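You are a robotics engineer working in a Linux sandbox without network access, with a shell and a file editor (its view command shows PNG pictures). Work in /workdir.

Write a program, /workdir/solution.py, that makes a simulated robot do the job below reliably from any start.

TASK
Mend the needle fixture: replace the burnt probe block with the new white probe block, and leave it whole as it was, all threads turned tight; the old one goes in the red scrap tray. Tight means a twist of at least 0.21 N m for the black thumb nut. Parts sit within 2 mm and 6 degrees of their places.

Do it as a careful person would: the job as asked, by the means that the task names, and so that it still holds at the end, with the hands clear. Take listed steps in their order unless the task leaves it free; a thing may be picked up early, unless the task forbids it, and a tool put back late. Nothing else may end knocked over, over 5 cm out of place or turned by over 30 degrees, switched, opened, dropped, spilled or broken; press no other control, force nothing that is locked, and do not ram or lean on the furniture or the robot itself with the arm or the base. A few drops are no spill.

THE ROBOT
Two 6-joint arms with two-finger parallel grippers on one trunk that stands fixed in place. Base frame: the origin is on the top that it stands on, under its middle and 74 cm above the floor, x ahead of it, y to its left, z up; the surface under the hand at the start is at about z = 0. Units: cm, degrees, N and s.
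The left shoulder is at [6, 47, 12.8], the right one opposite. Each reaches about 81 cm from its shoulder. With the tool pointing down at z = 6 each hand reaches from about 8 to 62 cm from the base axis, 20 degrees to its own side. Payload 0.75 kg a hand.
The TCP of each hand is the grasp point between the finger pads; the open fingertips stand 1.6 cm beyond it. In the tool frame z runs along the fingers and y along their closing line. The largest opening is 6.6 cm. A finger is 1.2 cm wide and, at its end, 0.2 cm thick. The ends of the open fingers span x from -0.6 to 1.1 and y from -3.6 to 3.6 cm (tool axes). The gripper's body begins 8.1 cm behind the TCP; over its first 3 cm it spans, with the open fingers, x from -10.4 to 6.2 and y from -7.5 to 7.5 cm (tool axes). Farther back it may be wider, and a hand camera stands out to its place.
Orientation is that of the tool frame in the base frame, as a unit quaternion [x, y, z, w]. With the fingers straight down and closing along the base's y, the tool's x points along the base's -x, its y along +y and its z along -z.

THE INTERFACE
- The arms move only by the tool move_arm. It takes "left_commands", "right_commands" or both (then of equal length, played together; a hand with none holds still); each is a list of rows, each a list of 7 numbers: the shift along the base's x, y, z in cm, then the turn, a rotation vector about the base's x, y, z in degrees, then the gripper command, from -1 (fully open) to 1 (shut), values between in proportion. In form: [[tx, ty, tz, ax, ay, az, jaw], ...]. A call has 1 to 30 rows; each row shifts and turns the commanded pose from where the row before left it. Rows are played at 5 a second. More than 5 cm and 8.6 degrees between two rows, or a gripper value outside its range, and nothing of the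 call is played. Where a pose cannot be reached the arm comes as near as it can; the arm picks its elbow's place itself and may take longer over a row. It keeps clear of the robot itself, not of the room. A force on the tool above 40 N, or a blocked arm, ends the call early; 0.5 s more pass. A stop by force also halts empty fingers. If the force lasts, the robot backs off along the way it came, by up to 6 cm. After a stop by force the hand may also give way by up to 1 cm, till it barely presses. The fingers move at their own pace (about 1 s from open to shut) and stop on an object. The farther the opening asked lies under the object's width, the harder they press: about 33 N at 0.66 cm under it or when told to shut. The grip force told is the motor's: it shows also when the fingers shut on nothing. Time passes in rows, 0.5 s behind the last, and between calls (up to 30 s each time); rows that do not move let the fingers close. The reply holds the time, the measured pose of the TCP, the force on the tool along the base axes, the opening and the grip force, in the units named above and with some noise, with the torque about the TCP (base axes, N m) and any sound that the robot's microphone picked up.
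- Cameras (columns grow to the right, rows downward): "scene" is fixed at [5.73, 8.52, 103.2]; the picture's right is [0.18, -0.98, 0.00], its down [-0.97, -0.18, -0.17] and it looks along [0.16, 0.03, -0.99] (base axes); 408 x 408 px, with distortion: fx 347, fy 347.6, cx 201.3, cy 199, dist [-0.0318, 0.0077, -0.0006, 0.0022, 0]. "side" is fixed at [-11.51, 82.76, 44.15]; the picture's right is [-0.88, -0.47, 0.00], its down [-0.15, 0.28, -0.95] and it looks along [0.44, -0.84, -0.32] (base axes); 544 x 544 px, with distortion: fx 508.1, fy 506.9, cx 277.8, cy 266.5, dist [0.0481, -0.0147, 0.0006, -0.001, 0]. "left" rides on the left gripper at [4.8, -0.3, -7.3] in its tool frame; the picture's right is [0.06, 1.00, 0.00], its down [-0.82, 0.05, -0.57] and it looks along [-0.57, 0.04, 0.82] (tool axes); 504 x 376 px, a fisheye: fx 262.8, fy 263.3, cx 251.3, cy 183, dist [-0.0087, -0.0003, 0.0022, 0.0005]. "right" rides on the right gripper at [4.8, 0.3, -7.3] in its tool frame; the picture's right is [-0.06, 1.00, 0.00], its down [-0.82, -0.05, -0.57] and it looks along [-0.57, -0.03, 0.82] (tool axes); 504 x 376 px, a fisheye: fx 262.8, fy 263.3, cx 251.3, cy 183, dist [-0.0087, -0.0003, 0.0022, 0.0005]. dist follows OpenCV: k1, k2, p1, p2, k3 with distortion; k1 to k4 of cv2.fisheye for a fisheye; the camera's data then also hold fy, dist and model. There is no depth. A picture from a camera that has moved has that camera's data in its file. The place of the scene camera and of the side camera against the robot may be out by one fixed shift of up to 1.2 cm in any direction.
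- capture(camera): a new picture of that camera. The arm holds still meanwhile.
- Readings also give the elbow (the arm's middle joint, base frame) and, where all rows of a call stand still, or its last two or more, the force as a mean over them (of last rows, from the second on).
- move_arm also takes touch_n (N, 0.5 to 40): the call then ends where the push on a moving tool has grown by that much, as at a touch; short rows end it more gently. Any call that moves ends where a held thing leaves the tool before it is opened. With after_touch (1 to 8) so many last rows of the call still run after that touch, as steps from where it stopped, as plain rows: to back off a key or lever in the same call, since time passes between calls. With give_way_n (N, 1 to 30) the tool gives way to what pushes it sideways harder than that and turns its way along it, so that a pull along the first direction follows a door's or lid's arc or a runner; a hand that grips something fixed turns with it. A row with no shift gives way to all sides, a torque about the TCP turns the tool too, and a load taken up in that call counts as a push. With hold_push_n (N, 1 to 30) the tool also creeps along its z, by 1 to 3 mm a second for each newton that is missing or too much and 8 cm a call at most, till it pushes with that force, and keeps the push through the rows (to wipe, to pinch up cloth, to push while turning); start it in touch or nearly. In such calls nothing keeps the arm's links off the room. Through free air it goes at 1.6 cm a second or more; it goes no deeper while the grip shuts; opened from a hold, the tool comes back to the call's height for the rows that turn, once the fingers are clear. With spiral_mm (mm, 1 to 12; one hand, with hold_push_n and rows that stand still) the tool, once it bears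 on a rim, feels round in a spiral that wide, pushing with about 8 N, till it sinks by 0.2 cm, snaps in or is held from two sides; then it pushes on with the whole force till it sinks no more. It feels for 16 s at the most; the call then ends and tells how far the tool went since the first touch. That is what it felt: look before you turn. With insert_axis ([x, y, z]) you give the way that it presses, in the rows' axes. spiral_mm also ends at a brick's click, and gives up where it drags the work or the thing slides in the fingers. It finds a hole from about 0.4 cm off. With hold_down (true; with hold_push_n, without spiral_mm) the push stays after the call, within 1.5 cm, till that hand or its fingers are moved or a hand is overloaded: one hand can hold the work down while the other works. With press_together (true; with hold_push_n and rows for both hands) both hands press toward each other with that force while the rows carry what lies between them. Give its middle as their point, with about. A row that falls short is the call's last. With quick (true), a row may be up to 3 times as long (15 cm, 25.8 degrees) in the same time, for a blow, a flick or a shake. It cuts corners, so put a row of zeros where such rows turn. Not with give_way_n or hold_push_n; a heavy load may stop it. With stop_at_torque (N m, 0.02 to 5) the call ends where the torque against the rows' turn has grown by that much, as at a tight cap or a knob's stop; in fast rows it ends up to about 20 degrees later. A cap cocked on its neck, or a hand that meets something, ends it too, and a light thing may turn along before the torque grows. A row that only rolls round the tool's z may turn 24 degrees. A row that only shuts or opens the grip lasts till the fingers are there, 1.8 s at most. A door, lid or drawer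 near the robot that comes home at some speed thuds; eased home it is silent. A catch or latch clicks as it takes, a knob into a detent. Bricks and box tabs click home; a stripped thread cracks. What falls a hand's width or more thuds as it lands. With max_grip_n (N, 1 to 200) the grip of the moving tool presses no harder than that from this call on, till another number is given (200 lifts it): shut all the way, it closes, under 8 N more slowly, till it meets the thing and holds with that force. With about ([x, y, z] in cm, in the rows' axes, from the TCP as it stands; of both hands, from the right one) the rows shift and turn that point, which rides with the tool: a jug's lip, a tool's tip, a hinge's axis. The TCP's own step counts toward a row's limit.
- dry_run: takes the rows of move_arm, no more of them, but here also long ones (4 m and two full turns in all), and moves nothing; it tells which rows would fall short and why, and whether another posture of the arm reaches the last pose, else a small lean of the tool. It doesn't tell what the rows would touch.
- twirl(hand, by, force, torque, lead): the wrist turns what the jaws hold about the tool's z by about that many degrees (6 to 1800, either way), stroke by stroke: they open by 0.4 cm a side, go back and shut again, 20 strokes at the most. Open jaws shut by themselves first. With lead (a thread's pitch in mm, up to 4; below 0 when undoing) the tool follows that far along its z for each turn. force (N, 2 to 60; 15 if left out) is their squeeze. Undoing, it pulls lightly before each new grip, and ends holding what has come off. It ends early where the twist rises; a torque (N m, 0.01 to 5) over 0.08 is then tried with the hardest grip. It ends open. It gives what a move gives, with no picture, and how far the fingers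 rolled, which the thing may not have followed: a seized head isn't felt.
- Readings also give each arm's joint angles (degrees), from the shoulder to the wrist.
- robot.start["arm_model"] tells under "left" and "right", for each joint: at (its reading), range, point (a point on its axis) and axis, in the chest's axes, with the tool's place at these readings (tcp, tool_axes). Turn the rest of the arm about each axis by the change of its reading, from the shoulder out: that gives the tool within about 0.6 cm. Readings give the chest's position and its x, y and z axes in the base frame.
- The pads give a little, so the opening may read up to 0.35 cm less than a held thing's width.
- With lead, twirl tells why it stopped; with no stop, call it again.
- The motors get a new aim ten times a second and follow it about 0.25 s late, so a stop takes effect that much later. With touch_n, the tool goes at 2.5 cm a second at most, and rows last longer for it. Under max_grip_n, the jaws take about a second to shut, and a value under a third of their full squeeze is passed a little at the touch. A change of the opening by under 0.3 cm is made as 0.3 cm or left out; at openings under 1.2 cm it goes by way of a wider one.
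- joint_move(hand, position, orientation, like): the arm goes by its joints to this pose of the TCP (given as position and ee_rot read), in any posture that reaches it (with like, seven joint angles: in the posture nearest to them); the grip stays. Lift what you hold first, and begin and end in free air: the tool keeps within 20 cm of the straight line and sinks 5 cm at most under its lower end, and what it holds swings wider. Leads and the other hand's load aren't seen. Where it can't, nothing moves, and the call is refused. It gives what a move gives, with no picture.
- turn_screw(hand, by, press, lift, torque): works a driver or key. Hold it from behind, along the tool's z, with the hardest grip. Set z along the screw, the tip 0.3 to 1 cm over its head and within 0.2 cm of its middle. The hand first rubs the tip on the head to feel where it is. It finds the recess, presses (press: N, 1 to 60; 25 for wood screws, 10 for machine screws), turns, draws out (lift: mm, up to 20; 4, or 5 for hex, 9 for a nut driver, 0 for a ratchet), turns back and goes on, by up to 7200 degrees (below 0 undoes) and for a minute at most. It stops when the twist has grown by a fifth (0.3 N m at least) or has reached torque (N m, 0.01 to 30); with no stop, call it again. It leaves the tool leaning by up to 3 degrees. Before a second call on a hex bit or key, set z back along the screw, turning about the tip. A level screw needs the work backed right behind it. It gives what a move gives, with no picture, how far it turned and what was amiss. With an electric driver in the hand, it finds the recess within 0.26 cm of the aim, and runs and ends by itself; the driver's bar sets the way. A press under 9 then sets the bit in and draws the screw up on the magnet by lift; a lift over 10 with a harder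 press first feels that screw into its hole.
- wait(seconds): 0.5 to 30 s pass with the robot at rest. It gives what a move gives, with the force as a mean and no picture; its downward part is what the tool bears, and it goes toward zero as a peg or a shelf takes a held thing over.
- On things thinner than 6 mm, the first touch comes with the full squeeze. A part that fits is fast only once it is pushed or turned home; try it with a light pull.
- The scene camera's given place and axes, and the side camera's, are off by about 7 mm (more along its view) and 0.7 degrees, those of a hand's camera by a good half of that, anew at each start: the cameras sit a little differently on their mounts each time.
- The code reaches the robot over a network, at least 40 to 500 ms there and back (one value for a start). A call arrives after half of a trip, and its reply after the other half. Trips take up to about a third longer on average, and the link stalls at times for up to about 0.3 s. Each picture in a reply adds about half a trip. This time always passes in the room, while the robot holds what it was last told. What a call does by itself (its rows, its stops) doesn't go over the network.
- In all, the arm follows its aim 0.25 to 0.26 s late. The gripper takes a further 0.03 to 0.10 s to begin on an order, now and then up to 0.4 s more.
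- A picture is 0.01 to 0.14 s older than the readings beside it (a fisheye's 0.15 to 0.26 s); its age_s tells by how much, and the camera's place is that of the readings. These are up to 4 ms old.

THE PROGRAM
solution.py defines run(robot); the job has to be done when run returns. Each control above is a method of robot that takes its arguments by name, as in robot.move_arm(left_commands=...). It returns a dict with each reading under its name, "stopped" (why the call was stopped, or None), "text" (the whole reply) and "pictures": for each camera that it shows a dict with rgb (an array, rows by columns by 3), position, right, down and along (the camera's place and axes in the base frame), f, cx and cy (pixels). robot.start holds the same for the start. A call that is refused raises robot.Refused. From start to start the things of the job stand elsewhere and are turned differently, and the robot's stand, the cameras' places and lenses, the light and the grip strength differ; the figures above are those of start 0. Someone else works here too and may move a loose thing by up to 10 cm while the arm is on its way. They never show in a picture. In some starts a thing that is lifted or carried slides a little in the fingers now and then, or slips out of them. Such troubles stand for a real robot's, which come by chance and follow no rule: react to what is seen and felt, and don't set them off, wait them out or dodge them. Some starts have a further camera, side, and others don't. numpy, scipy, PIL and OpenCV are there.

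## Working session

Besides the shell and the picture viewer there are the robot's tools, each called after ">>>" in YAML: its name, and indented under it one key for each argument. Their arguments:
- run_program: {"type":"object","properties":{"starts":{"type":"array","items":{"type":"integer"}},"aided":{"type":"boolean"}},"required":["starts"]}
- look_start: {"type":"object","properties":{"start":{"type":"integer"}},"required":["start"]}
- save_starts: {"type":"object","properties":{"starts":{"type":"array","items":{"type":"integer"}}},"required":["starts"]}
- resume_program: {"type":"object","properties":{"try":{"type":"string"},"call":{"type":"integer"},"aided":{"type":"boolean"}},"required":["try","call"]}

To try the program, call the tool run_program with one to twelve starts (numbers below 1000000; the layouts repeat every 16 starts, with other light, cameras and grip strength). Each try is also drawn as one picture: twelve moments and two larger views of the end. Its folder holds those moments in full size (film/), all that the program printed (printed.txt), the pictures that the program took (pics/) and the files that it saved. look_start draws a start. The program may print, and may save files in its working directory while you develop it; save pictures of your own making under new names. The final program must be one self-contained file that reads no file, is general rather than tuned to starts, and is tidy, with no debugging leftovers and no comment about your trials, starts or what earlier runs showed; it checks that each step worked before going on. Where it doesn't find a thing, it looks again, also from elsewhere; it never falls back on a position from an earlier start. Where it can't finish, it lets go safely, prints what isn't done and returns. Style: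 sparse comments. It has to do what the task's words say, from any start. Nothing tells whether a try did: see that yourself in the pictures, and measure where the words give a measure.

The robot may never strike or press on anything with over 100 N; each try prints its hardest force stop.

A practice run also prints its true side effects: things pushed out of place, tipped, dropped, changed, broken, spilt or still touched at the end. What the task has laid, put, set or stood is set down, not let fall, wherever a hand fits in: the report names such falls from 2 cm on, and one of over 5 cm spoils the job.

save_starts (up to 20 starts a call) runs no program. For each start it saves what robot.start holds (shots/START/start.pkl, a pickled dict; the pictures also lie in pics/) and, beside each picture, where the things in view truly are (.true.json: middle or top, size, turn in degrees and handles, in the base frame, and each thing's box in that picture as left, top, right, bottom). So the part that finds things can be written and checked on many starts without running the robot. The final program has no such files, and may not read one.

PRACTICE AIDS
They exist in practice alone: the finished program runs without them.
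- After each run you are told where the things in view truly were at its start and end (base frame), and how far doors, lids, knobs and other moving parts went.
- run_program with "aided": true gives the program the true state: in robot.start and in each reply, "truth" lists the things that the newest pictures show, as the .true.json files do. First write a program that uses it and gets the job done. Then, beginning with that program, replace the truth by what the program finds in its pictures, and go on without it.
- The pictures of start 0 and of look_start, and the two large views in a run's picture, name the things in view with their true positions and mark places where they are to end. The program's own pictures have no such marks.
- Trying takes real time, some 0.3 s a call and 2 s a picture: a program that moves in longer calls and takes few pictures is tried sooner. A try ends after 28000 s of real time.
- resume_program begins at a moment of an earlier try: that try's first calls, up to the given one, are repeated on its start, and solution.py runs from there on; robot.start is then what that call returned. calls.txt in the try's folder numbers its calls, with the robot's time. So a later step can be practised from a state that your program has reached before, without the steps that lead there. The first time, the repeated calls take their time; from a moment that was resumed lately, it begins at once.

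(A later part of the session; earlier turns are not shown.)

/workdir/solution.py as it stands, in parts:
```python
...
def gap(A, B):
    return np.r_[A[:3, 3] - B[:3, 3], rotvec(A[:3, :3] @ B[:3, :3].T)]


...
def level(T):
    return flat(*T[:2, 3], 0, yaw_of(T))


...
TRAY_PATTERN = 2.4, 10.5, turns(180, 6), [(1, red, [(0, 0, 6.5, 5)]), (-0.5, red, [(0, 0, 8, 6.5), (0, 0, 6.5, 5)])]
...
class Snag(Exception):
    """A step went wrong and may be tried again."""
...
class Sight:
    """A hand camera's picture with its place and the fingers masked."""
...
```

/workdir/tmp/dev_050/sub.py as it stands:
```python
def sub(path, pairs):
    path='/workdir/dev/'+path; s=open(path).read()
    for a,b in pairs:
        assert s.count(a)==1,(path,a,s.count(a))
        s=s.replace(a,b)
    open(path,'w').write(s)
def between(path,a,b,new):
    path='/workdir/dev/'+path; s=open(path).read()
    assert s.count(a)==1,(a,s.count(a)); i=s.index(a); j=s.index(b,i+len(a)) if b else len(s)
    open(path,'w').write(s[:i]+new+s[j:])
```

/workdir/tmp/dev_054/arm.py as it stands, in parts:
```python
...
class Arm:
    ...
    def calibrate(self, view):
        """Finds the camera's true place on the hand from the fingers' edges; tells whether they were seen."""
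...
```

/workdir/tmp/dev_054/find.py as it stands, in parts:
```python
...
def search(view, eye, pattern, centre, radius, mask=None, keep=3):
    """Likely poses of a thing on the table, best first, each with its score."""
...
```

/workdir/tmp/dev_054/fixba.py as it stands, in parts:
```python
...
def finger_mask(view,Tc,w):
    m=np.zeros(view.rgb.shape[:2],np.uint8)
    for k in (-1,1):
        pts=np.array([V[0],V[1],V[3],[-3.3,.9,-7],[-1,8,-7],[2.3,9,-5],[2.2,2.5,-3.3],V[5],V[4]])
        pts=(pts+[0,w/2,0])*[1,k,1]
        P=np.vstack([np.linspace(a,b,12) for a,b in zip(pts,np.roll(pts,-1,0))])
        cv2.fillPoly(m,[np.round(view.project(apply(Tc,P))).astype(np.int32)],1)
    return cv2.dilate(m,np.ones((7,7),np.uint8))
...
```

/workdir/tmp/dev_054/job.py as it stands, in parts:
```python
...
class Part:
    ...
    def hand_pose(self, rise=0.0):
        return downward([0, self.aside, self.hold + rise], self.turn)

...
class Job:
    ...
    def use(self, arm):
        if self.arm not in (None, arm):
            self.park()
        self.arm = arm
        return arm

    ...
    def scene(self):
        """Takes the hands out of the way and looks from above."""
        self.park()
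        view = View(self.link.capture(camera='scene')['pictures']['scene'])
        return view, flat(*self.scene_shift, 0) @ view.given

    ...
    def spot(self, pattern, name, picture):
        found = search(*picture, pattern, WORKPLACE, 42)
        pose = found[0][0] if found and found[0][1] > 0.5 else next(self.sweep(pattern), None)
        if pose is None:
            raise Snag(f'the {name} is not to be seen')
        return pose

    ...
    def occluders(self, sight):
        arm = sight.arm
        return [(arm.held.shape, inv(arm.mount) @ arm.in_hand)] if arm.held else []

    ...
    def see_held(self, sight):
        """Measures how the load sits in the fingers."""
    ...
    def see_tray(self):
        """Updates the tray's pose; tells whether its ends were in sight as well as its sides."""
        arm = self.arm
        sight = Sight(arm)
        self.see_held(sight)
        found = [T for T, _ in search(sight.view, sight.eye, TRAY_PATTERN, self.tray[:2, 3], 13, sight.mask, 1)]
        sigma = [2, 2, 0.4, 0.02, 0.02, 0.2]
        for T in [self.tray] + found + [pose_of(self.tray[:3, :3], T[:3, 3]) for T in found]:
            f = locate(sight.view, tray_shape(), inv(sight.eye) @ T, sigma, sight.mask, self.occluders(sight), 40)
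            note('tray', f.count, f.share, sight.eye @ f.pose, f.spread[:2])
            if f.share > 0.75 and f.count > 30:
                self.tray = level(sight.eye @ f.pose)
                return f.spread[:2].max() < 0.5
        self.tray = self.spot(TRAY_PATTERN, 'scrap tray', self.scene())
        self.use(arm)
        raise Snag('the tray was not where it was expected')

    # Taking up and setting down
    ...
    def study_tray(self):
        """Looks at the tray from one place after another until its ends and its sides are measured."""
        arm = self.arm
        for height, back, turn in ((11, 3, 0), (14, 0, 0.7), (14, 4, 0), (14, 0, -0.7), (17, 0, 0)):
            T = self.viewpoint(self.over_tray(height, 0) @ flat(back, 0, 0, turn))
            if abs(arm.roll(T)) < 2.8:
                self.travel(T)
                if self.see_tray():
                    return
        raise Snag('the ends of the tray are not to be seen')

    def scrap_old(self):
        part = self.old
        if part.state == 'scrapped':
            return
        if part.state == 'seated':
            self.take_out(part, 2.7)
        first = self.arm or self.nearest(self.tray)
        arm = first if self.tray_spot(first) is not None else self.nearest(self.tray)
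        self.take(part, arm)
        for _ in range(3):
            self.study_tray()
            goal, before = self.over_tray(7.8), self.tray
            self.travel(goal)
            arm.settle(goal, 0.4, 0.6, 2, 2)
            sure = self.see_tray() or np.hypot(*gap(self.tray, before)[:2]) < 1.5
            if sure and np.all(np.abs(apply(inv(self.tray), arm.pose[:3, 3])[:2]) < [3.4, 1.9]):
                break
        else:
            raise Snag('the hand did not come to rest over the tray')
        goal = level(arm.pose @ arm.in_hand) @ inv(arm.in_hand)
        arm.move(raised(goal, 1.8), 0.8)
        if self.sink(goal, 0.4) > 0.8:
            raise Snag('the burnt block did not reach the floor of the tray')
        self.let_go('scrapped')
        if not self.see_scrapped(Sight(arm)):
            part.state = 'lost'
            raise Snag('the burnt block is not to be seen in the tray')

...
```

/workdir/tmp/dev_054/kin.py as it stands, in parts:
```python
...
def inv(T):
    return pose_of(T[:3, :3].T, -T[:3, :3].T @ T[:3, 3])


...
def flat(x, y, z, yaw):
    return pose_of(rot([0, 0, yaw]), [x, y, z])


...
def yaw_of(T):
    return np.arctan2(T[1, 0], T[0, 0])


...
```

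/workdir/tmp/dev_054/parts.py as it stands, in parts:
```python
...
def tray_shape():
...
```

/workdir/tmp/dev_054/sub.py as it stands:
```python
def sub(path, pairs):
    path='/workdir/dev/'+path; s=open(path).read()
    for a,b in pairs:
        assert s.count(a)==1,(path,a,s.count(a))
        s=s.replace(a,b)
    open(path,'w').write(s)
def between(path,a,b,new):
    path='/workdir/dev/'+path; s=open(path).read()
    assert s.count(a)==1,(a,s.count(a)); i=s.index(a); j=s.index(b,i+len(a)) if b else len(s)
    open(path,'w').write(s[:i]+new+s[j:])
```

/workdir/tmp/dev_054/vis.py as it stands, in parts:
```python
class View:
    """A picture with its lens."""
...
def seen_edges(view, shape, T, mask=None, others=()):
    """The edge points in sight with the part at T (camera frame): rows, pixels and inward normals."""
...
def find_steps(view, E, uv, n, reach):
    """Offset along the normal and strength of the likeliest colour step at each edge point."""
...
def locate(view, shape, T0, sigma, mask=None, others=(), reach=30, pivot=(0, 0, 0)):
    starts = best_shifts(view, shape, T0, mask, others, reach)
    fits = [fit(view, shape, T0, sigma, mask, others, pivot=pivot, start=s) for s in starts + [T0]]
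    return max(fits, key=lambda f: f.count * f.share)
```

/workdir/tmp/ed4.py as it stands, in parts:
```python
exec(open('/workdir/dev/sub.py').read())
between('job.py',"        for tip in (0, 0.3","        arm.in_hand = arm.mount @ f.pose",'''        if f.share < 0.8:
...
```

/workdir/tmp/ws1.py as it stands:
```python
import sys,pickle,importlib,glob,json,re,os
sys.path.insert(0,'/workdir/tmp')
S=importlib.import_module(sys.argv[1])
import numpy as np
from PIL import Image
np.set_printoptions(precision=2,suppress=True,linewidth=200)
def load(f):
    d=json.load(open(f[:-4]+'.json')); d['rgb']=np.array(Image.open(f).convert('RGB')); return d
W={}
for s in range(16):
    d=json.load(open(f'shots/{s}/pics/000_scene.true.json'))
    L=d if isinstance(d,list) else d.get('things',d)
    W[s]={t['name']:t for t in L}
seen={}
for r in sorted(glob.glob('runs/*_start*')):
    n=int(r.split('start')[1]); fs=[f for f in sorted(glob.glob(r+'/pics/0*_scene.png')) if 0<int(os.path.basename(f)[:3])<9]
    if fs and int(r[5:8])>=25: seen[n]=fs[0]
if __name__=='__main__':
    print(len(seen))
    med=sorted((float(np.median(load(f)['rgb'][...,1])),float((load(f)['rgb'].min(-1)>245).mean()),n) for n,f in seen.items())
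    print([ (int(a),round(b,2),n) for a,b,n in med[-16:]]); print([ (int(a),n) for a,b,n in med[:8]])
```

View /workdir/tmp/a.png

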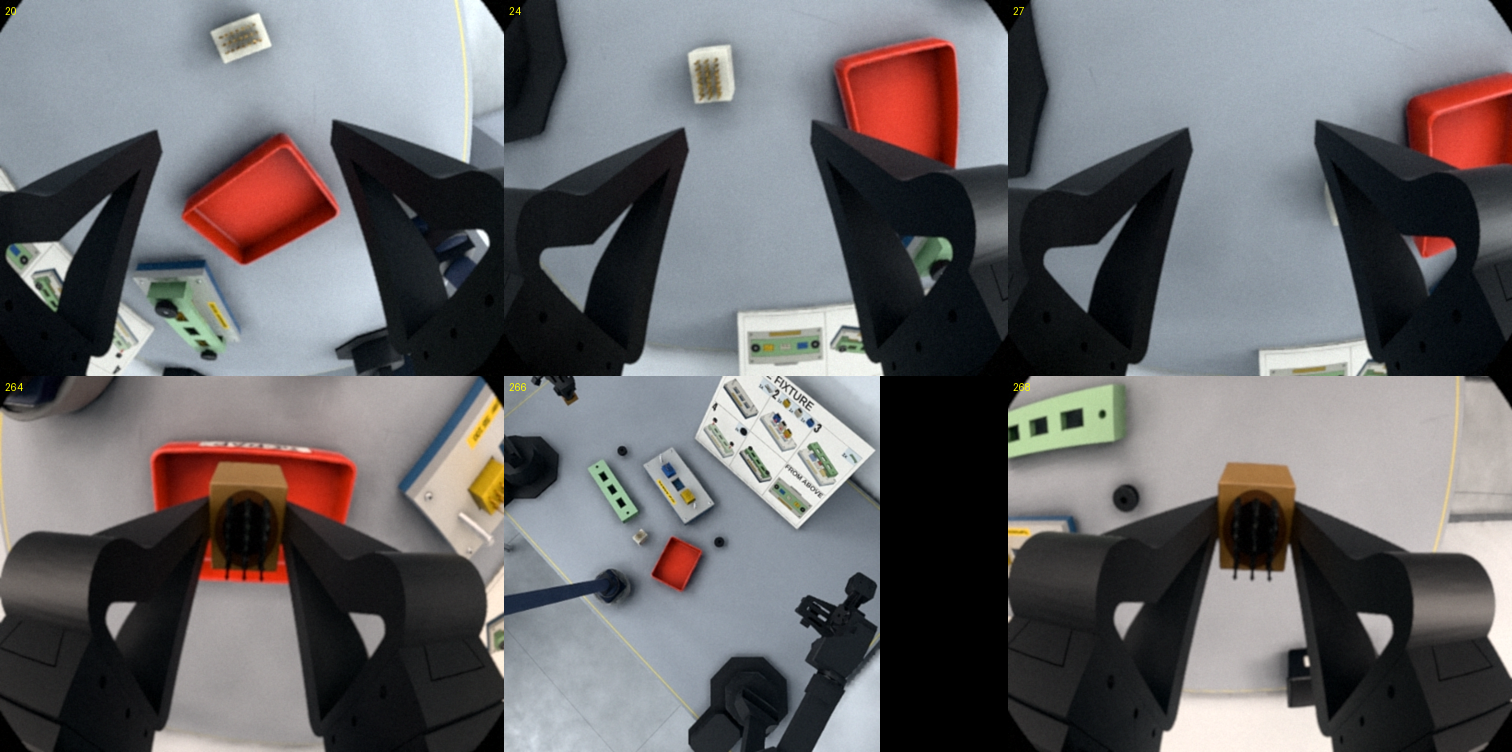

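```bash
cd /workdir; grep -n "def tray_shape" -A16 dev/parts.py; grep -n "^def locate" -A32 dev/vis.py dev/find.py | cut -d- -f3- | head -60; grep -n "^def fit" -A50 dev/vis.py | cut -d- -f2-; cat dev/dbg.py | head -60; grep -n "def calibrate" -A22 dev/arm.py
```

```text
70:def tray_shape():
71-    s = Shape()
72-    for n, t, h, w in ((X, Y, 6.5, 5), (Y, X, 5, 6.5)):
73-        for out in (-n, n):
74-            rim, foot, wall = h * out + 2.8 * Z, (h - 0.2) * out, out - 0.07 * Z
75-            s.line(rim - w * t, rim + w * t, -out, Z, RED, hidden=wall, trim=1)
76-            s.line(foot - w * t, foot + w * t, Z, wall, RED, trim=1.2)
77-    return s
78-
79-
80-def fixture_shape(plate, loose=False):
81-    """The fixture with or without its plate; a loose plate only hides things."""
82-    s = Shape()
83-    s.frame(0, 0, BASE_TOP, 11, 5.2, ANY)
84-    s.belt(0, 0, POCKET_FLOOR, 11, 5.2, -Z, BLUE, 0.1)
85-    s.belt(0, 0, 0, 11, 5.2, Z, BLUE, 0.1, weight=0.3)
86-    s.frame(0, -4.18, BASE_TOP, 4.57, 0.53, YELLOW)
dev/vis.py:231:def locate(view, shape, T0, sigma, mask=None, others=(), reach=30, pivot=(0, 0, 0)):
    starts = best_shifts(view, shape, T0, mask, others, reach)
    fits = [fit(view, shape, T0, sigma, mask, others, pivot=pivot, start=s) for s in starts + [T0]]
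    return max(fits, key=lambda f: f.count * f.share)
178:def fit(view, shape, T0, sigma, mask=None, others=(), reaches=(8, 5, 3, 2, 2), pivot=(0, 0, 0), start=None):
    """Pose of a part in the camera frame, from its edges; sigma says how far it may lie from T0."""
    pivot, prior = np.array(pivot, float), np.diag(1 / np.square(sigma))
    T = T0 if start is None else start
    share, count, H = 0, 0, prior
    for reach in reaches:
        E, uv, n = seen_edges(view, shape, T, mask, others)
        if len(E) < 8:
            return Fit(T, 0, 0, prior)
        offset, strength = find_steps(view, E, uv, n, reach)
        goal = uv + offset[:, None] * n
        trust = E[:, 16] * np.clip((strength - 2) / 6, 0, 1)
        for scale in np.maximum(0.5, reach * np.array([0.6, 0.4, 0.25, 0.2])):
            miss = ((goal - view.project(apply(T, E[:, :3]))) * n).sum(1)
            w = trust / (1 + (miss / scale) ** 2) ** 2 / (2 * scale) ** 2
            J = edge_slopes(view, T, E[:, :3], n, pivot)
            D = inv(T0) @ T
            off = np.r_[apply(D, pivot) - pivot, rotvec(D[:3, :3])]
            H = J.T @ (w[:, None] * J) + prior
            T = T @ nudge(np.linalg.solve(H, J.T @ (w * miss) - prior @ off), pivot)
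        good = (np.abs(miss) < 1) & (strength > 3)
        share, count = E[good, 16].sum() / E[:, 16].sum(), int(good.sum())
    return Fit(T, share, count, H)


class Fit:
    def __init__(self, pose, share, count, info):
        self.pose, self.share, self.count = pose, share, count
        self.spread = np.sqrt(np.diag(np.linalg.inv(info)))


def best_shifts(view, shape, T, mask=None, others=(), reach=30, keep=3):
    """Poses like T, moved across the view to where the part's edges meet colour steps."""
    E, uv, n = seen_edges(view, shape, T, mask, others)
    if len(E) < 8:
        return [T]
    blur = cv2.GaussianBlur(view.rgb, (0, 0), 2.0)
    gx, gy = (cv2.Sobel(blur, cv2.CV_32F, *d) / 8 for d in ((1, 0), (0, 1)))
    E, uv, n = (a[::max(1, len(E) // 200)] for a in (E, uv, n))
    Q = apply(T, E[:, :3])
    depth = np.median(np.linalg.norm(Q, axis=1))
    steps = np.arange(-reach, reach + 1, 2.0) * depth / view.f[0]
    shifts = np.stack(np.meshgrid(steps, steps, [0], indexing='ij'), -1).reshape(-1, 3) @ T[:3, :3].T
    at = view.project(Q[None] + shifts[:, None])
    slope = view.sample(at, gx) * n[:, :1] + view.sample(at, gy) * n[:, 1:]
    kind = E[:, 15].astype(int)
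    g = np.where(kind == ANY, 0.3 * np.linalg.norm(slope, axis=2), (slope * STEPS[kind]).sum(2))
    score = (np.tanh(g / 4) * view.inside(at)).sum(1).reshape(len(steps), -1).astype(np.float32)
    tops = np.flatnonzero(score == cv2.dilate(score, np.ones((5, 5))))
    tops = tops[np.argsort(-score.ravel()[tops])][:keep]
    return [pose_of(T[:3, :3], T[:3, 3] + shifts[i]) for i in tops]
import cv2,sys,glob,json,os
np=__import__('numpy')
for _f in ('base','kin','vis'): exec(open(f'/workdir/dev/{_f}.py').read())
np.set_printoptions(precision=2,suppress=True,linewidth=200)
def reading(o, h):
    return pose_of(Rot.from_quat(o[h + '_ee_rot']).as_matrix(), o[h + '_position'])
def load(run):
    L=pickle.load(open(glob.glob(f'/workdir/runs/{run}*/log.pkl')[0],'rb')); out=[]; last=None
    for n,k,o in L:
        if 'left_position' in o: last=o
        if n=='capture': out.append((k['camera'],o['pictures'][k['camera']],last))
    return L,out
def draw(view,items,f=3,crop=None,g=.8,mask=None):
    im=((view.rgb[...,::-1]/255)**g*255).astype(np.uint8)
    im=cv2.resize(im,None,fx=f,fy=f,interpolation=cv2.INTER_CUBIC)
    if mask is not None:
        cs,_=cv2.findContours(cv2.resize(mask,None,fx=f,fy=f),cv2.RETR_LIST,cv2.CHAIN_APPROX_NONE); cv2.drawContours(im,cs,-1,(255,255,0),1)
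    for shape,T,*rest in items:
        E,uv,n=seen_edges(view,shape,T,*rest)
        if not len(E): continue
        off,st=find_steps(view,E,uv,n,2)
        for p,o,s in zip(uv,off,st):
            q=((p+.5)*f-.5)
            cv2.circle(im,(int(q[0]*16),int(q[1]*16)),20,(255,0,255) if abs(o)<1 and s>3 else (0,0,255),-1,cv2.LINE_AA,4)
    if crop: im=im[int(crop[1]*f):int(crop[3]*f),int(crop[0]*f):int(crop[2]*f)]
    return im
def grid(ims,n):
    h=max(i.shape[0] for i in ims); w=max(i.shape[1] for i in ims)
    ims=[cv2.copyMakeBorder(i,0,h-i.shape[0],0,w-i.shape[1],0) for i in ims]
    ims+= [0*ims[0]]*(-len(ims)%n)
    return np.vstack([np.hstack(ims[i:i+n]) for i in range(0,len(ims),n)])
def deg(g):
    g=np.array(g,float); g[...,3:]*=57.296; return g
class Fixed(Shape):
    def __init__(s,sh):
        t=sh.table(); s.t=np.c_[t[:,:17],np.arange(len(t))]; s.boxes=sh.boxes
    def table(s): return s.t
def refine_dims(make,D,free,obs,sig,iters=4,reach=(5,3,2,2,2,2)):
    """obs: dicts with v,m,f (Fit), optional others"""
    D={k:v+(1e-3*np.sin(i*7.7+1) if k in free else 0) for i,(k,v) in enumerate(D.items())}
    for it in range(iters):
        base=Fixed(make(D)); dP=[(make({**D,k:D[k]+1e-6}).table()[:,:3]-base.t[:,:3])/1e-6 for k in free]
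        H=np.eye(len(free))*1e-1; b=np.zeros(len(free)); res=[]
        for o in obs:
            oth=o.get('others',())
            o['f']=fit(o['v'],base,o['f'].pose,sig,o['m'],oth,reaches=(3,2)); T=o['f'].pose
            E,uv,n=seen_edges(o['v'],base,T,o['m'],oth)
            if len(E)<8: continue
            off,st=find_steps(o['v'],E,uv,n,reach[it]); i=E[:,17].astype(int)
            w=E[:,16]*np.clip((st-2)/6,0,1)/(1+(off/(reach[it]*.35))**2)**2
            J=edge_slopes(o['v'],T,E[:,:3],n,np.zeros(3)); JD=np.stack([(J[:,:3]*d[i]).sum(1) for d in dP],1)
            A=J.T@(w[:,None]*J)+np.diag(1/np.square(sig)); B=JD.T@(w[:,None]*J); Ai=np.linalg.inv(A)
            H+=JD.T@(w[:,None]*JD)-B@Ai@B.T; b+=JD.T@(w*off)-B@Ai@(J.T@(w*off)); res+=list(off[st>3])
        d=np.linalg.solve(H,b)
        for k,x in zip(free,d): D[k]+=x
        print(it,round(np.median(np.abs(res)),3),{k:round(float(D[k]),3) for k in free})
    return D
229:    def calibrate(self, view):
230-        """Finds the camera's true place on the hand from the fingers' edges; tells whether they were seen."""
231-        T0, shape = inv(self.given_mount), finger_shape(self.width)
232-        sigma = np.r_[[0.35] * 3, [np.radians(0.25)] * 3]
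233-        starts = [best_shifts(view, shape, T0 @ flat(0, 0, dz, 0), reach=24, keep=1)[0] for dz in (-0.5, 0, 0.5)]
234-        fits = [fit(view, shape, T0, sigma, pivot=self.given_mount[:3, 3], start=s) for s in starts]
235-        f = max(fits, key=lambda f: f.count)
236-        self.mount = inv(f.pose)
237-        note('calibrate', f.count, f.share)
238-        return f.share > 0.7
239-
240-    def learn(self, seen, still):
241-        """Kalman update of the joint offsets from a sight of the fixture, which stands level on the table."""
242-        q = self.joints
243-        T, J = self.chain.jacobian(q + self.bias)
244-        fixture = T @ self.mount @ seen
245-        place = np.array([*fixture[:2, 3], yaw_of(fixture)])
246-        if self.cov is None:
247-            spread = np.radians([1.5, 1.2, 1.5, 3, 3, 4])
248-            self.cov, self.anchor = np.diag(np.square(np.r_[np.zeros(6), 1.5, 1.5, np.radians(2)])), place
249-            self.cov[:6, :6] = np.linalg.inv(np.diag(spread ** -2) + J[:3].T @ J[:3] / 0.6 ** 2)
250-        elif not still or np.abs(place - self.anchor)[:2].max() > 2 or abs(wrap(place[2] - self.anchor[2])) > 0.1:
251-            self.cov[6:, 6:] += np.diag(np.square([3, 3, 0.2]))
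```

```bash
cd /workdir; cat > tmp/tr3.py <<'E'
import sys; sys.argv=['','final_e']
exec(open('tmp/ws1.py').read().split("W={}")[0])
import cv2
R='runs/054_start273/pics/'
st=pickle.load(open('shots/3/start.pkl','rb'))
class L: start=st; last=st
job=S.Job(L); arm=job.arms[0]
v0=S.View(load(R+'000_left.png'))
v=S.View(load(R+'264_left.png'))
arm.calibrate(v0)
given=arm.given_mount
eye=v.given@S.inv(given)@arm.mount
st['left_width']=2.5
mask=S.finger_mask(v,S.inv(arm.mount),2.5)
arm.held=job.old; arm.in_hand=S.inv(job.old.hand_pose())
class Si: pass
si=Si(); si.view=v; si.mask=mask; si.arm=arm; si.eye=eye
job.see_held(si)
found=S.search(v,eye,S.TRAY_PATTERN,np.array([17.7,-8.1]),13,mask,1)
print([(T[:2,3],np.degrees(S.yaw_of(T)),s) for T,s in found])
tray=S.flat(17.7,-8.1,0,np.radians(-162))
sigma = [2, 2, 0.4, 0.02, 0.02, 0.2]
best=None
for T in [tray]+[f[0] for f in found]+[S.flat(dx,dy,0,0)@tray for dx in(-1.5,1.5) for dy in (-1.5,1.5)]:
    f=S.locate(v,S.tray_shape(),S.inv(eye)@T,sigma,mask,job.occluders(si),40)
    print(f.count,round(f.share,2),(eye@f.pose)[:3,3],f.spread[:2])
    if best is None or f.share>best.share: best=f
im=cv2.resize(v.rgb[...,::-1].astype(np.uint8),None,fx=3,fy=3,interpolation=cv2.INTER_CUBIC)
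E,uv,n=S.seen_edges(v,S.tray_shape(),best.pose,mask,job.occluders(si)); off,stg=S.find_steps(v,E,uv,n,2)
for p,o,s in zip(uv,off,stg): cv2.circle(im,tuple(((p+.5)*3).astype(int)),2,(0,255,0) if abs(o)<1 and s>3 else (255,0,0),-1)
cv2.imwrite('tmp/a.png',im[100:700,350:1200])
E
python3 tmp/tr3.py; grep -h "^ *[0-9.]* *tray \|tray [0-9]" runs/04*/notes.txt | head -3; grep -h "tray [0-9]" runs/0[34]*/notes.txt | python3 -c "
import sys,re,numpy as np
a=[re.search(r'tray (\d+) ([\d.]+)',l) for l in sys.stdin]; s=np.array([float(m[2]) for m in a if m]); print(len(s),np.histogram(s,[0,.5,.6,.7,.75,.8,.85,.9,1.01])[0])"
```

```text
[(array([17.95, -8.1 ]), np.float64(18.0), np.float32(0.3447269))]
55 0.71 [17.94 -8.4  -0.2 ] [0.03 0.02]
56 0.73 [17.95 -8.4  -0.21] [0.03 0.02]
55 0.71 [17.94 -8.4  -0.2 ] [0.03 0.02]
56 0.71 [17.86 -8.09 -0.19] [0.02 0.02]
54 0.7 [17.95 -8.4  -0.2 ] [0.03 0.02]
55 0.71 [17.94 -8.4  -0.2 ] [0.03 0.02]
[309 473] tray 65 0.82 [ 15.75 -15.63  -0.13  55.93   0.06] [0.02 0.03]
[311 475] tray 65 0.98 [ 15.87 -15.41  -0.13  56.08   0.62] [0.02 0.02]
[314 511] tray 80 1.00 [  9.62 -13.65  -0.1   93.87   0.18] [0.02 0.01]
227 [  1   0   0   1   5  15  19 186]
```

View /workdir/tmp/a.png

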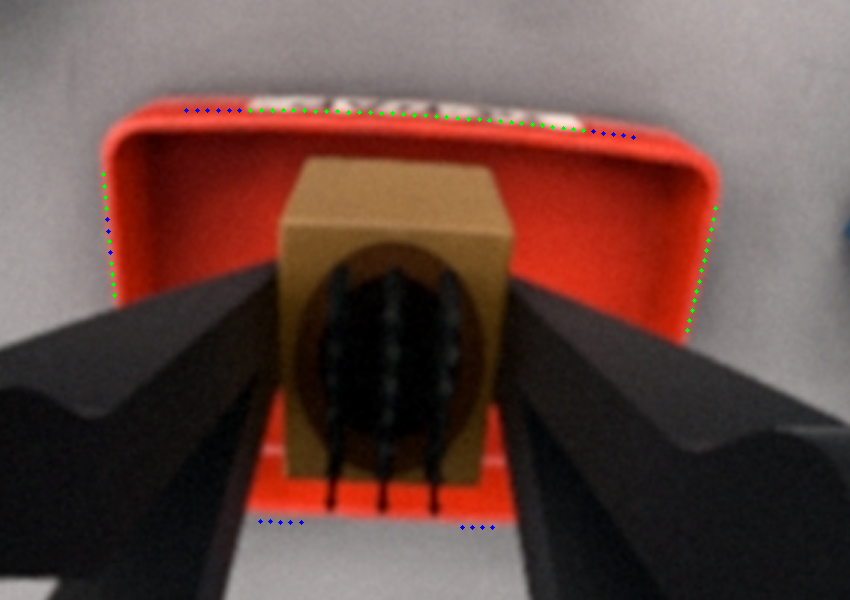

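```bash
cd /workdir; python3 - <<'E'
exec(open('/workdir/dev/sub.py').read())
sub('job.py',[
('''"""Updates the tray's pose; tells whether its ends were in sight as well as its sides."""
        arm = self.arm
        sight = Sight(arm)
''','''"""Updates the tray's pose; tells the doubt that is left, which is large where its ends are out of sight."""
        sight = Sight(self.arm)
'''),
("""            if f.share > 0.75 and f.count > 30:
                self.tray = level(sight.eye @ f.pose)
                return f.spread[:2].max() < 0.5
        self.tray = self.spot(TRAY_PATTERN, 'scrap tray', self.scene())
        self.use(arm)
        raise Snag('the tray was not where it was expected')
""","""            if f.share > 0.72 and f.count > 30:
                self.tray = level(sight.eye @ f.pose)
                return f.spread[:2].max()
        return np.inf
"""),
("""                if self.see_tray():
                    return
        raise Snag('the ends of the tray are not to be seen')
""","""                if self.see_tray() < 0.5:
                    return
        self.tray = self.spot(TRAY_PATTERN, 'scrap tray', self.scene())
        self.use(arm)
        raise Snag('the tray was not where it was expected')
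"""),
("""            sure = self.see_tray() or np.hypot(*gap(self.tray, before)[:2]) < 1.5
""","""            doubt = self.see_tray()
            sure = doubt < 0.5 or (np.isfinite(doubt) and np.hypot(*gap(self.tray, before)[:2]) < 1.5)
"""),
])
E
python3 final.py; cp solution.py tmp/final_f.py; md5sum solution.py
```

```text
1873 lines
1a9d402b3b4e8d6e22b5de0613eb5c84  solution.py
```

>>> run_program:
  starts: [277,278,279,280,281,282,283,284,285,286,287,289]

```text
start 277: the program ran to its end; ended at 782 s after 441 calls; force stops 0; side effects: none; picture: runs/055_start277/film.png
truly, at the start (base frame, cm): needle fixture middle [34.2, 1.5, 3.5], turned -98.0 degrees; blue probe block middle [34.5, 6.5, 3.9], turned -98.0 degrees; white probe block middle [32.5, -21.9, 2.1], turned 46.0 degrees; yellow probe block middle [33.1, -3.4, 3.9], turned -98.0 degrees; green guide plate middle [33.8, 1.5, 4.3], turned -98.0 degrees; black thumb nut middle [35.0, 10.3, 6.4], turned -98.0 degrees; black thumb nut middle [32.6, -7.2, 6.4], turned -98.0 degrees; burnt probe block middle [33.8, 1.5, 3.9], turned -98.0 degrees; red scrap tray top [15.9, -15.3, 0.4], turned -125.0 degrees; fixture leaflet middle [54.7, -8.0, 13.3], turned -89.0 degrees; red scrap tray middle [15.9, -15.3, 1.4], turned -125.0 degrees
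truly, at the end (base frame, cm): needle fixture middle [34.0, 1.6, 3.5], turned -98.0 degrees; blue probe block middle [34.3, 6.6, 3.9], turned -98.0 degrees; white probe block middle [33.6, 1.6, 3.9], turned 83.0 degrees; yellow probe block middle [33.0, -3.3, 3.9], turned -98.0 degrees; green guide plate middle [33.5, 1.6, 4.3], turned -98.0 degrees; black thumb nut middle [34.8, 10.3, 6.4], turned 99.0 degrees; black thumb nut middle [32.5, -7.1, 6.4], turned 75.0 degrees; burnt probe block middle [16.1, -16.1, 2.5], turned -35.0 degrees; red scrap tray top [15.9, -15.3, 0.4], turned -125.0 degrees; needle bin middle [58.5, 42.0, 3.0], turned -90.0 degrees; red scrap tray middle [15.9, -15.3, 1.4], turned -125.0 degrees; fixture leaflet middle [54.7, -8.0, 13.3], turned -89.0 degrees
nut tightened to 0.42 N m as read
nut tightened to 0.39 N m as read
The fixture is mended.

start 278: the program ran to its end; ended at 801 s after 469 calls; force stops 0; side effects: none; picture: runs/055_start278/film.png
truly, at the start (base frame, cm): needle fixture middle [22.2, 13.4, 3.5], turned -104.0 degrees; blue probe block middle [23.0, 18.3, 3.9], turned -104.0 degrees; white probe block middle [26.6, -12.3, 2.1], turned 66.0 degrees; yellow probe block middle [20.6, 8.6, 3.9], turned -104.0 degrees; green guide plate middle [21.8, 13.5, 4.3], turned -104.0 degrees; black thumb nut middle [23.9, 22.0, 6.4], turned -104.0 degrees; black thumb nut middle [19.8, 4.9, 6.4], turned -104.0 degrees; burnt probe block middle [21.8, 13.5, 3.9], turned -104.0 degrees; red scrap tray top [10.0, -13.9, 0.4], turned 94.0 degrees; fixture leaflet middle [46.1, -9.8, 13.3], turned -78.0 degrees; red scrap tray middle [10.0, -13.9, 1.4], turned 94.0 degrees; needle bin middle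 [58.5, 47.0, 3.0], turned -90.0 degrees
truly, at the end (base frame, cm): needle fixture middle [21.8, 13.6, 3.5], turned -104.0 degrees; blue probe block middle [22.6, 18.6, 3.9], turned -104.0 degrees; white probe block middle [21.5, 13.7, 3.9], turned 76.0 degrees; yellow probe block middle [20.3, 8.8, 3.9], turned -104.0 degrees; green guide plate middle [21.4, 13.7, 4.3], turned -104.0 degrees; black thumb nut middle [23.5, 22.3, 6.4], turned 35.0 degrees; black thumb nut middle [19.4, 5.1, 6.4], turned -26.0 degrees; burnt probe block middle [9.9, -15.4, 2.5], turned -176.0 degrees; red scrap tray top [10.0, -13.9, 0.4], turned 94.0 degrees; needle bin middle [58.5, 47.0, 3.0], turned -90.0 degrees; fixture leaflet middle [46.1, -9.8, 13.3], turned -78.0 degrees; red scrap tray middle [10.0, -13.9, 1.4], turned 94.0 degrees
nut tightened to 0.49 N m as read
nut tightened to 0.44 N m as read
The fixture is mended.

start 279: the program ran to its end; ended at 749 s after 451 calls; force stops 0; side effects: none; picture: runs/055_start279/film.png
truly, at the start (base frame, cm): needle fixture middle [36.6, 2.5, 3.5], turned -85.0 degrees; blue probe block middle [35.8, 7.4, 3.9], turned -85.0 degrees; white probe block middle [26.5, -13.2, 2.1], turned 135.0 degrees; yellow probe block middle [36.7, -2.5, 3.9], turned -85.0 degrees; green guide plate middle [36.3, 2.5, 4.3], turned -85.0 degrees; black thumb nut middle [35.4, 11.2, 6.4], turned -85.0 degrees; black thumb nut middle [37.1, -6.3, 6.4], turned -85.0 degrees; burnt probe block middle [36.3, 2.5, 3.9], turned -85.0 degrees; red scrap tray top [14.3, 0.5, 0.4], turned -13.0 degrees; fixture leaflet middle [60.1, -8.8, 13.3], turned -89.0 degrees; red scrap tray middle [14.3, 0.5, 1.4], turned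 -13.0 degrees
truly, at the end (base frame, cm): needle fixture middle [36.2, 2.3, 3.5], turned -86.0 degrees; blue probe block middle [35.6, 7.3, 3.9], turned -86.0 degrees; white probe block middle [35.9, 2.3, 3.9], turned 93.0 degrees; yellow probe block middle [36.2, -2.7, 3.9], turned -86.0 degrees; green guide plate middle [35.9, 2.3, 4.3], turned -86.0 degrees; black thumb nut middle [35.3, 11.1, 6.4], turned 65.0 degrees; black thumb nut middle [36.5, -6.5, 6.4], turned 44.0 degrees; burnt probe block middle [15.1, 0.4, 2.5], turned -14.0 degrees; red scrap tray top [14.3, 0.5, 0.4], turned -13.0 degrees; needle bin middle [63.5, 52.0, 3.0], turned -90.0 degrees
nut tightened to 0.47 N m as read
nut tightened to 0.44 N m as read
The fixture is mended.

start 280: the program ran to its end; ended at 798 s after 442 calls; force stops 0; side effects: none; picture: runs/055_start280/film.png
truly, at the start (base frame, cm): needle fixture middle [35.8, 15.1, 3.5], turned -102.0 degrees; blue probe block middle [36.5, 20.1, 3.9], turned -102.0 degrees; white probe block middle [20.4, -5.5, 2.1], turned -49.0 degrees; yellow probe block middle [34.3, 10.3, 3.9], turned -102.0 degrees; green guide plate middle [35.4, 15.2, 4.3], turned -102.0 degrees; black thumb nut middle [37.3, 23.8, 6.4], turned -102.0 degrees; black thumb nut middle [33.5, 6.6, 6.4], turned -102.0 degrees; burnt probe block middle [35.4, 15.2, 3.9], turned -102.0 degrees; red scrap tray top [15.8, 8.2, 0.4], turned 94.0 degrees; red scrap tray middle [15.8, 8.2, 1.4], turned 94.0 degrees; fixture leaflet middle [56.9, 6.4, 13.3], turned -85.0 degrees
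truly, at the end (base frame, cm): needle fixture middle [34.9, 15.6, 3.5], turned -105.0 degrees; blue probe block middle [35.8, 20.5, 3.9], turned -105.0 degrees; white probe block middle [34.6, 15.7, 3.9], turned -105.0 degrees; yellow probe block middle [33.2, 10.8, 3.9], turned -105.0 degrees; green guide plate middle [34.6, 15.6, 4.3], turned -105.0 degrees; black thumb nut middle [36.8, 24.2, 6.4], turned -21.0 degrees; black thumb nut middle [32.2, 7.2, 6.4], turned -123.0 degrees; burnt probe block middle [15.8, 8.4, 2.5], turned -85.0 degrees; red scrap tray top [15.8, 8.2, 0.4], turned 94.0 degrees; red scrap tray middle [15.8, 8.2, 1.4], turned 94.0 degrees; needle bin middle [63.5, 57.0, 3.0], turned -90.0 degrees
nut tightened to 0.38 N m as read
nut tightened to 0.47 N m as read
The fixture is mended.

start 281: the program ran to its end; ended at 700 s after 441 calls; force stops 0; side effects: none; picture: runs/055_start281/film.png
truly, at the start (base frame, cm): needle fixture middle [27.1, 15.4, 3.5], turned -56.0 degrees; blue probe block middle [24.0, 19.4, 3.9], turned -56.0 degrees; white probe block middle [27.7, -7.4, 2.1], turned -104.0 degrees; yellow probe block middle [29.6, 11.1, 3.9], turned -56.0 degrees; green guide plate middle [26.8, 15.2, 4.3], turned -56.0 degrees; black thumb nut middle [21.9, 22.5, 6.4], turned -56.0 degrees; black thumb nut middle [31.8, 7.9, 6.4], turned -56.0 degrees; burnt probe block middle [26.8, 15.2, 3.9], turned -56.0 degrees; red scrap tray top [15.5, -12.6, 0.4], turned -141.0 degrees; fixture leaflet middle [51.7, 8.4, 13.3], turned -94.0 degrees; red scrap tray middle [15.5, -12.6, 1.4], turned -141.0 degrees
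truly, at the end (base frame, cm): needle fixture middle [26.8, 15.7, 3.5], turned -55.0 degrees; blue probe block middle [23.6, 19.6, 3.9], turned -55.0 degrees; white probe block middle [26.5, 15.5, 3.9], turned -56.0 degrees; yellow probe block middle [29.3, 11.4, 3.9], turned -55.0 degrees; green guide plate middle [26.5, 15.4, 4.3], turned -55.0 degrees; black thumb nut middle [21.5, 22.7, 6.4], turned 37.0 degrees; black thumb nut middle [31.5, 8.3, 6.4], turned 101.0 degrees; burnt probe block middle [15.5, -13.0, 2.5], turned -141.0 degrees; red scrap tray top [15.5, -12.6, 0.4], turned -141.0 degrees; needle bin middle [58.5, 57.0, 3.0], turned -90.0 degrees; red scrap tray middle [15.5, -12.6, 1.4], turned -141.0 degrees; fixture leaflet middle [51.7, 8.4, 13.3], turned -94.0 degrees
nut tightened to 0.38 N m as read
nut tightened to 0.44 N m as read
The fixture is mended.

start 282: the program ran to its end; ended at 721 s after 437 calls; force stops 0; side effects: none; picture: runs/055_start282/film.png
truly, at the start (base frame, cm): needle fixture middle [35.7, 10.3, 3.5], turned -92.0 degrees; blue probe block middle [35.6, 15.3, 3.9], turned -92.0 degrees; white probe block middle [11.8, -27.7, 2.1], turned -170.0 degrees; yellow probe block middle [35.2, 5.3, 3.9], turned -92.0 degrees; green guide plate middle [35.4, 10.3, 4.3], turned -92.0 degrees; black thumb nut middle [35.8, 19.1, 6.4], turned -92.0 degrees; black thumb nut middle [35.0, 1.5, 6.4], turned -92.0 degrees; burnt probe block middle [35.4, 10.3, 3.9], turned -92.0 degrees; red scrap tray top [26.7, -16.2, 0.4], turned -9.0 degrees; red scrap tray middle [26.7, -16.2, 1.4], turned -9.0 degrees; fixture leaflet middle [55.0, 4.6, 13.3], turned -85.0 degrees
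truly, at the end (base frame, cm): needle fixture middle [35.6, 10.2, 3.5], turned -93.0 degrees; blue probe block middle [35.5, 15.2, 3.9], turned -93.0 degrees; white probe block middle [35.3, 10.2, 3.9], turned 87.0 degrees; yellow probe block middle [35.1, 5.2, 3.9], turned -93.0 degrees; green guide plate middle [35.3, 10.1, 4.3], turned -92.0 degrees; black thumb nut middle [35.7, 19.0, 6.4], turned 67.0 degrees; black thumb nut middle [34.9, 1.4, 6.4], turned -103.0 degrees; burnt probe block middle [26.4, -16.6, 2.5], turned -99.0 degrees; red scrap tray top [26.7, -16.2, 0.4], turned -9.0 degrees; red scrap tray middle [26.7, -16.2, 1.4], turned -9.0 degrees; needle bin middle [63.5, 47.0, 3.0], turned -90.0 degrees
nut tightened to 0.38 N m as read
nut tightened to 0.39 N m as read
The fixture is mended.

start 283: the program ran to its end; ended at 423 s after 255 calls; force stops 0; side effects: none; picture: runs/055_start283/film.png
truly, at the start (base frame, cm): needle fixture middle [33.7, 22.3, 3.5], turned -120.0 degrees; blue probe block middle [35.9, 26.8, 3.9], turned -120.0 degrees; white probe block middle [23.5, -8.8, 2.1], turned -4.0 degrees; yellow probe block middle [30.9, 18.2, 3.9], turned -120.0 degrees; green guide plate middle [33.4, 22.5, 4.3], turned -120.0 degrees; black thumb nut middle [37.9, 30.1, 6.4], turned -120.0 degrees; black thumb nut middle [29.0, 14.9, 6.4], turned -120.0 degrees; burnt probe block middle [33.4, 22.5, 3.9], turned -120.0 degrees; red scrap tray top [31.3, 1.0, 0.4], turned -10.0 degrees; red scrap tray middle [31.3, 1.0, 1.4], turned -10.0 degrees; needle bin middle [63.5, 57.0, 3.0], turned -90.0 degrees; fixture leaflet middle [59.5, 3.6, 13.3], turned -84.0 degrees
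truly, at the end (base frame, cm): needle fixture middle [33.1, 23.7, 3.5], turned -114.0 degrees; blue probe block middle [34.8, 28.4, 3.9], turned -114.0 degrees; white probe block middle [16.8, -7.9, 2.1], turned -4.0 degrees; yellow probe block middle [30.8, 19.3, 3.9], turned -114.0 degrees; green guide plate middle [32.8, 23.8, 4.3], turned -113.0 degrees; black thumb nut middle [18.9, 23.0, 0.8], turned -53.0 degrees; black thumb nut middle [14.9, 15.5, 0.8], turned -58.0 degrees; burnt probe block middle [32.8, 23.8, 3.9], turned -114.0 degrees; red scrap tray top [31.3, 1.0, 0.4], turned -10.0 degrees; needle bin middle [63.5, 57.0, 3.0], turned -90.0 degrees; red scrap tray middle [31.3, 1.0, 1.4], turned -10.0 degrees
the hand has come down on something
the hand has come down on something
the hand has come down on something
the hand has come down on something
the hand has come down on something
the hand has come down on something
the hand has come down on something
the hand has come down on something
the thumb nut has shifted in the fingers
the thumb nut has shifted in the fingers
Not done: undo a nut, lift the plate off, scrap the burnt block, fit the white block, put the plate back, tighten a nut, tighten a nut

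start 284: the program ran to its end; ended at 705 s after 394 calls; force stops 0; side effects: none; picture: runs/055_start284/film.png
truly, at the start (base frame, cm): needle fixture middle [38.0, 10.9, 3.5], turned -80.0 degrees; blue probe block middle [36.8, 15.7, 3.9], turned -80.0 degrees; white probe block middle [25.2, -6.4, 2.1], turned 119.0 degrees; yellow probe block middle [38.5, 5.9, 3.9], turned -80.0 degrees; green guide plate middle [37.7, 10.8, 4.3], turned -80.0 degrees; black thumb nut middle [36.2, 19.5, 6.4], turned -80.0 degrees; black thumb nut middle [39.2, 2.1, 6.4], turned -80.0 degrees; burnt probe block middle [37.7, 10.8, 3.9], turned -80.0 degrees; red scrap tray top [19.5, 12.5, 0.4], turned 60.0 degrees; fixture leaflet middle [60.1, -2.7, 13.3], turned -85.0 degrees; red scrap tray middle [19.5, 12.5, 1.4], turned 60.0 degrees
truly, at the end (base frame, cm): needle fixture middle [37.9, 10.9, 3.5], turned -81.0 degrees; blue probe block middle [36.7, 15.8, 3.9], turned -81.0 degrees; white probe block middle [37.6, 10.9, 3.9], turned 99.0 degrees; yellow probe block middle [38.4, 5.9, 3.9], turned -81.0 degrees; green guide plate middle [37.5, 10.9, 4.3], turned -81.0 degrees; black thumb nut middle [36.1, 19.5, 6.4], turned 84.0 degrees; black thumb nut middle [39.0, 2.2, 6.4], turned -114.0 degrees; burnt probe block middle [19.4, 12.6, 2.5], turned -120.0 degrees; red scrap tray top [19.5, 12.4, 0.4], turned 60.0 degrees; red scrap tray middle [19.5, 12.4, 1.4], turned 60.0 degrees; needle bin middle [63.5, 57.0, 3.0], turned -90.0 degrees
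nut tightened to 0.37 N m as read
nut tightened to 0.37 N m as read
The fixture is mended.

start 285: the program ran to its end; ended at 892 s after 466 calls; force stops 0; side effects: none; picture: runs/055_start285/film.png
truly, at the start (base frame, cm): needle fixture middle [28.4, 8.3, 3.5], turned -135.0 degrees; blue probe block middle [31.7, 12.1, 3.9], turned -135.0 degrees; white probe block middle [17.3, -24.1, 2.1], turned -89.0 degrees; yellow probe block middle [24.5, 5.1, 3.9], turned -135.0 degrees; green guide plate middle [28.1, 8.6, 4.3], turned -135.0 degrees; black thumb nut middle [34.4, 14.8, 6.4], turned -135.0 degrees; black thumb nut middle [21.8, 2.4, 6.4], turned -135.0 degrees; burnt probe block middle [28.1, 8.6, 3.9], turned -135.0 degrees; red scrap tray top [34.5, -15.7, 0.4], turned 95.0 degrees; red scrap tray middle [34.5, -15.7, 1.4], turned 95.0 degrees; fixture leaflet middle [53.7, -0.3, 13.3], turned -93.0 degrees
truly, at the end (base frame, cm): needle fixture middle [28.3, 8.5, 3.5], turned -134.0 degrees; blue probe block middle [31.5, 12.3, 3.9], turned -134.0 degrees; white probe block middle [28.0, 8.7, 3.9], turned -134.0 degrees; yellow probe block middle [24.6, 5.1, 3.9], turned -134.0 degrees; green guide plate middle [28.0, 8.7, 4.3], turned -134.0 degrees; black thumb nut middle [34.1, 15.0, 6.4], turned 94.0 degrees; black thumb nut middle [21.9, 2.4, 6.4], turned -149.0 degrees; burnt probe block middle [34.6, -16.0, 2.5], turned 95.0 degrees; red scrap tray top [34.5, -15.7, 0.4], turned 95.0 degrees; red scrap tray middle [34.5, -15.7, 1.4], turned 95.0 degrees; needle bin middle [58.5, 47.0, 3.0], turned -90.0 degrees
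nut tightened to 0.39 N m as read
nut tightened to 0.41 N m as read
The fixture is mended.

start 286: the program ran to its end; ended at 793 s after 456 calls; force stops 0; side effects: none; picture: runs/055_start286/film.png
truly, at the start (base frame, cm): needle fixture middle [28.9, 15.3, 3.5], turned -131.0 degrees; blue probe block middle [31.9, 19.3, 3.9], turned -131.0 degrees; white probe block middle [26.5, -18.7, 2.1], turned -132.0 degrees; yellow probe block middle [25.4, 11.7, 3.9], turned -131.0 degrees; green guide plate middle [28.7, 15.5, 4.3], turned -131.0 degrees; black thumb nut middle [34.4, 22.2, 6.4], turned -131.0 degrees; black thumb nut middle [22.9, 8.8, 6.4], turned -131.0 degrees; burnt probe block middle [28.7, 15.5, 3.9], turned -131.0 degrees; red scrap tray top [10.3, -16.3, 0.4], turned 69.0 degrees; fixture leaflet middle [53.6, 4.3, 13.3], turned -84.0 degrees; red scrap tray middle [10.3, -16.3, 1.4], turned 69.0 degrees
truly, at the end (base frame, cm): needle fixture middle [28.5, 15.8, 3.5], turned -128.0 degrees; blue probe block middle [31.3, 20.0, 3.9], turned -128.0 degrees; white probe block middle [28.2, 16.1, 3.9], turned -128.0 degrees; yellow probe block middle [25.2, 12.1, 3.9], turned -128.0 degrees; green guide plate middle [28.2, 15.9, 4.3], turned -128.0 degrees; black thumb nut middle [33.6, 23.0, 6.4], turned -180.0 degrees; black thumb nut middle [22.8, 9.1, 6.4], turned 166.0 degrees; burnt probe block middle [9.9, -16.5, 2.5], turned 159.0 degrees; red scrap tray top [10.3, -16.3, 0.4], turned 69.0 degrees; red scrap tray middle [10.3, -16.3, 1.4], turned 69.0 degrees; needle bin middle [58.5, 57.0, 3.0], turned -90.0 degrees
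nut tightened to 0.42 N m as read
nut tightened to 0.45 N m as read
The fixture is mended.

start 287: the program ran to its end; ended at 844 s after 420 calls; force stops 0; side effects: none; picture: runs/055_start287/film.png
truly, at the start (base frame, cm): needle fixture middle [34.4, -3.1, 3.5], turned -94.0 degrees; blue probe block middle [34.3, 2.0, 3.9], turned -94.0 degrees; white probe block middle [4.7, -11.4, 2.1], turned -160.0 degrees; yellow probe block middle [33.7, -8.0, 3.9], turned -94.0 degrees; green guide plate middle [34.0, -3.0, 4.3], turned -94.0 degrees; black thumb nut middle [34.6, 5.8, 6.4], turned -94.0 degrees; black thumb nut middle [33.5, -11.8, 6.4], turned -94.0 degrees; burnt probe block middle [34.0, -3.0, 3.9], turned -94.0 degrees; red scrap tray top [17.8, -6.1, 0.4], turned -121.0 degrees; fixture leaflet middle [60.7, -2.9, 13.3], turned -89.0 degrees; red scrap tray middle [17.8, -6.1, 1.4], turned -121.0 degrees
truly, at the end (base frame, cm): needle fixture middle [34.3, -3.0, 3.5], turned -93.0 degrees; blue probe block middle [34.3, 2.0, 3.9], turned -93.0 degrees; white probe block middle [34.0, -3.0, 3.9], turned -94.0 degrees; yellow probe block middle [33.7, -8.0, 3.9], turned -93.0 degrees; green guide plate middle [34.0, -2.9, 4.3], turned -94.0 degrees; black thumb nut middle [34.5, 5.8, 6.4], turned 40.0 degrees; black thumb nut middle [33.4, -11.8, 6.4], turned 37.0 degrees; burnt probe block middle [17.6, -6.3, 2.5], turned -122.0 degrees; red scrap tray top [17.8, -6.1, 0.4], turned -121.0 degrees; needle bin middle [63.5, 42.0, 3.0], turned -90.0 degrees; red scrap tray middle [17.8, -6.1, 1.4], turned -121.0 degrees
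nut tightened to 0.46 N m as read
nut tightened to 0.37 N m as read
The fixture is mended.

start 289: the program ran to its end; ended at 718 s after 442 calls; force stops 0; side effects: none; picture: runs/055_start289/film.png
truly, at the start (base frame, cm): needle fixture middle [35.0, 8.2, 3.5], turned -101.0 degrees; blue probe block middle [35.5, 13.2, 3.9], turned -101.0 degrees; white probe block middle [13.5, -23.6, 2.1], turned -180.0 degrees; yellow probe block middle [33.7, 3.4, 3.9], turned -101.0 degrees; green guide plate middle [34.6, 8.3, 4.3], turned -101.0 degrees; black thumb nut middle [36.2, 16.9, 6.4], turned -101.0 degrees; black thumb nut middle [33.0, -0.4, 6.4], turned -101.0 degrees; burnt probe block middle [34.6, 8.3, 3.9], turned -101.0 degrees; red scrap tray top [17.7, -8.1, 0.4], turned -162.0 degrees; red scrap tray middle [17.7, -8.1, 1.4], turned -162.0 degrees; fixture leaflet middle [59.4, -4.6, 13.3], turned -90.0 degrees
truly, at the end (base frame, cm): needle fixture middle [34.7, 8.3, 3.5], turned -100.0 degrees; blue probe block middle [35.2, 13.3, 3.9], turned -100.0 degrees; white probe block middle [34.3, 8.4, 3.9], turned 80.0 degrees; yellow probe block middle [33.5, 3.5, 3.9], turned -100.0 degrees; green guide plate middle [34.3, 8.3, 4.3], turned -100.0 degrees; black thumb nut middle [35.8, 17.0, 6.4], turned 84.0 degrees; black thumb nut middle [32.8, -0.3, 6.4], turned -53.0 degrees; burnt probe block middle [17.4, -8.2, 2.5], turned -72.0 degrees; red scrap tray top [17.7, -8.1, 0.4], turned -162.0 degrees; needle bin middle [63.5, 52.0, 3.0], turned -90.0 degrees; red scrap tray middle [17.7, -8.1, 1.4], turned -162.0 degrees
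nut tightened to 0.38 N m as read
nut tightened to 0.42 N m as read
The fixture is mended.
```

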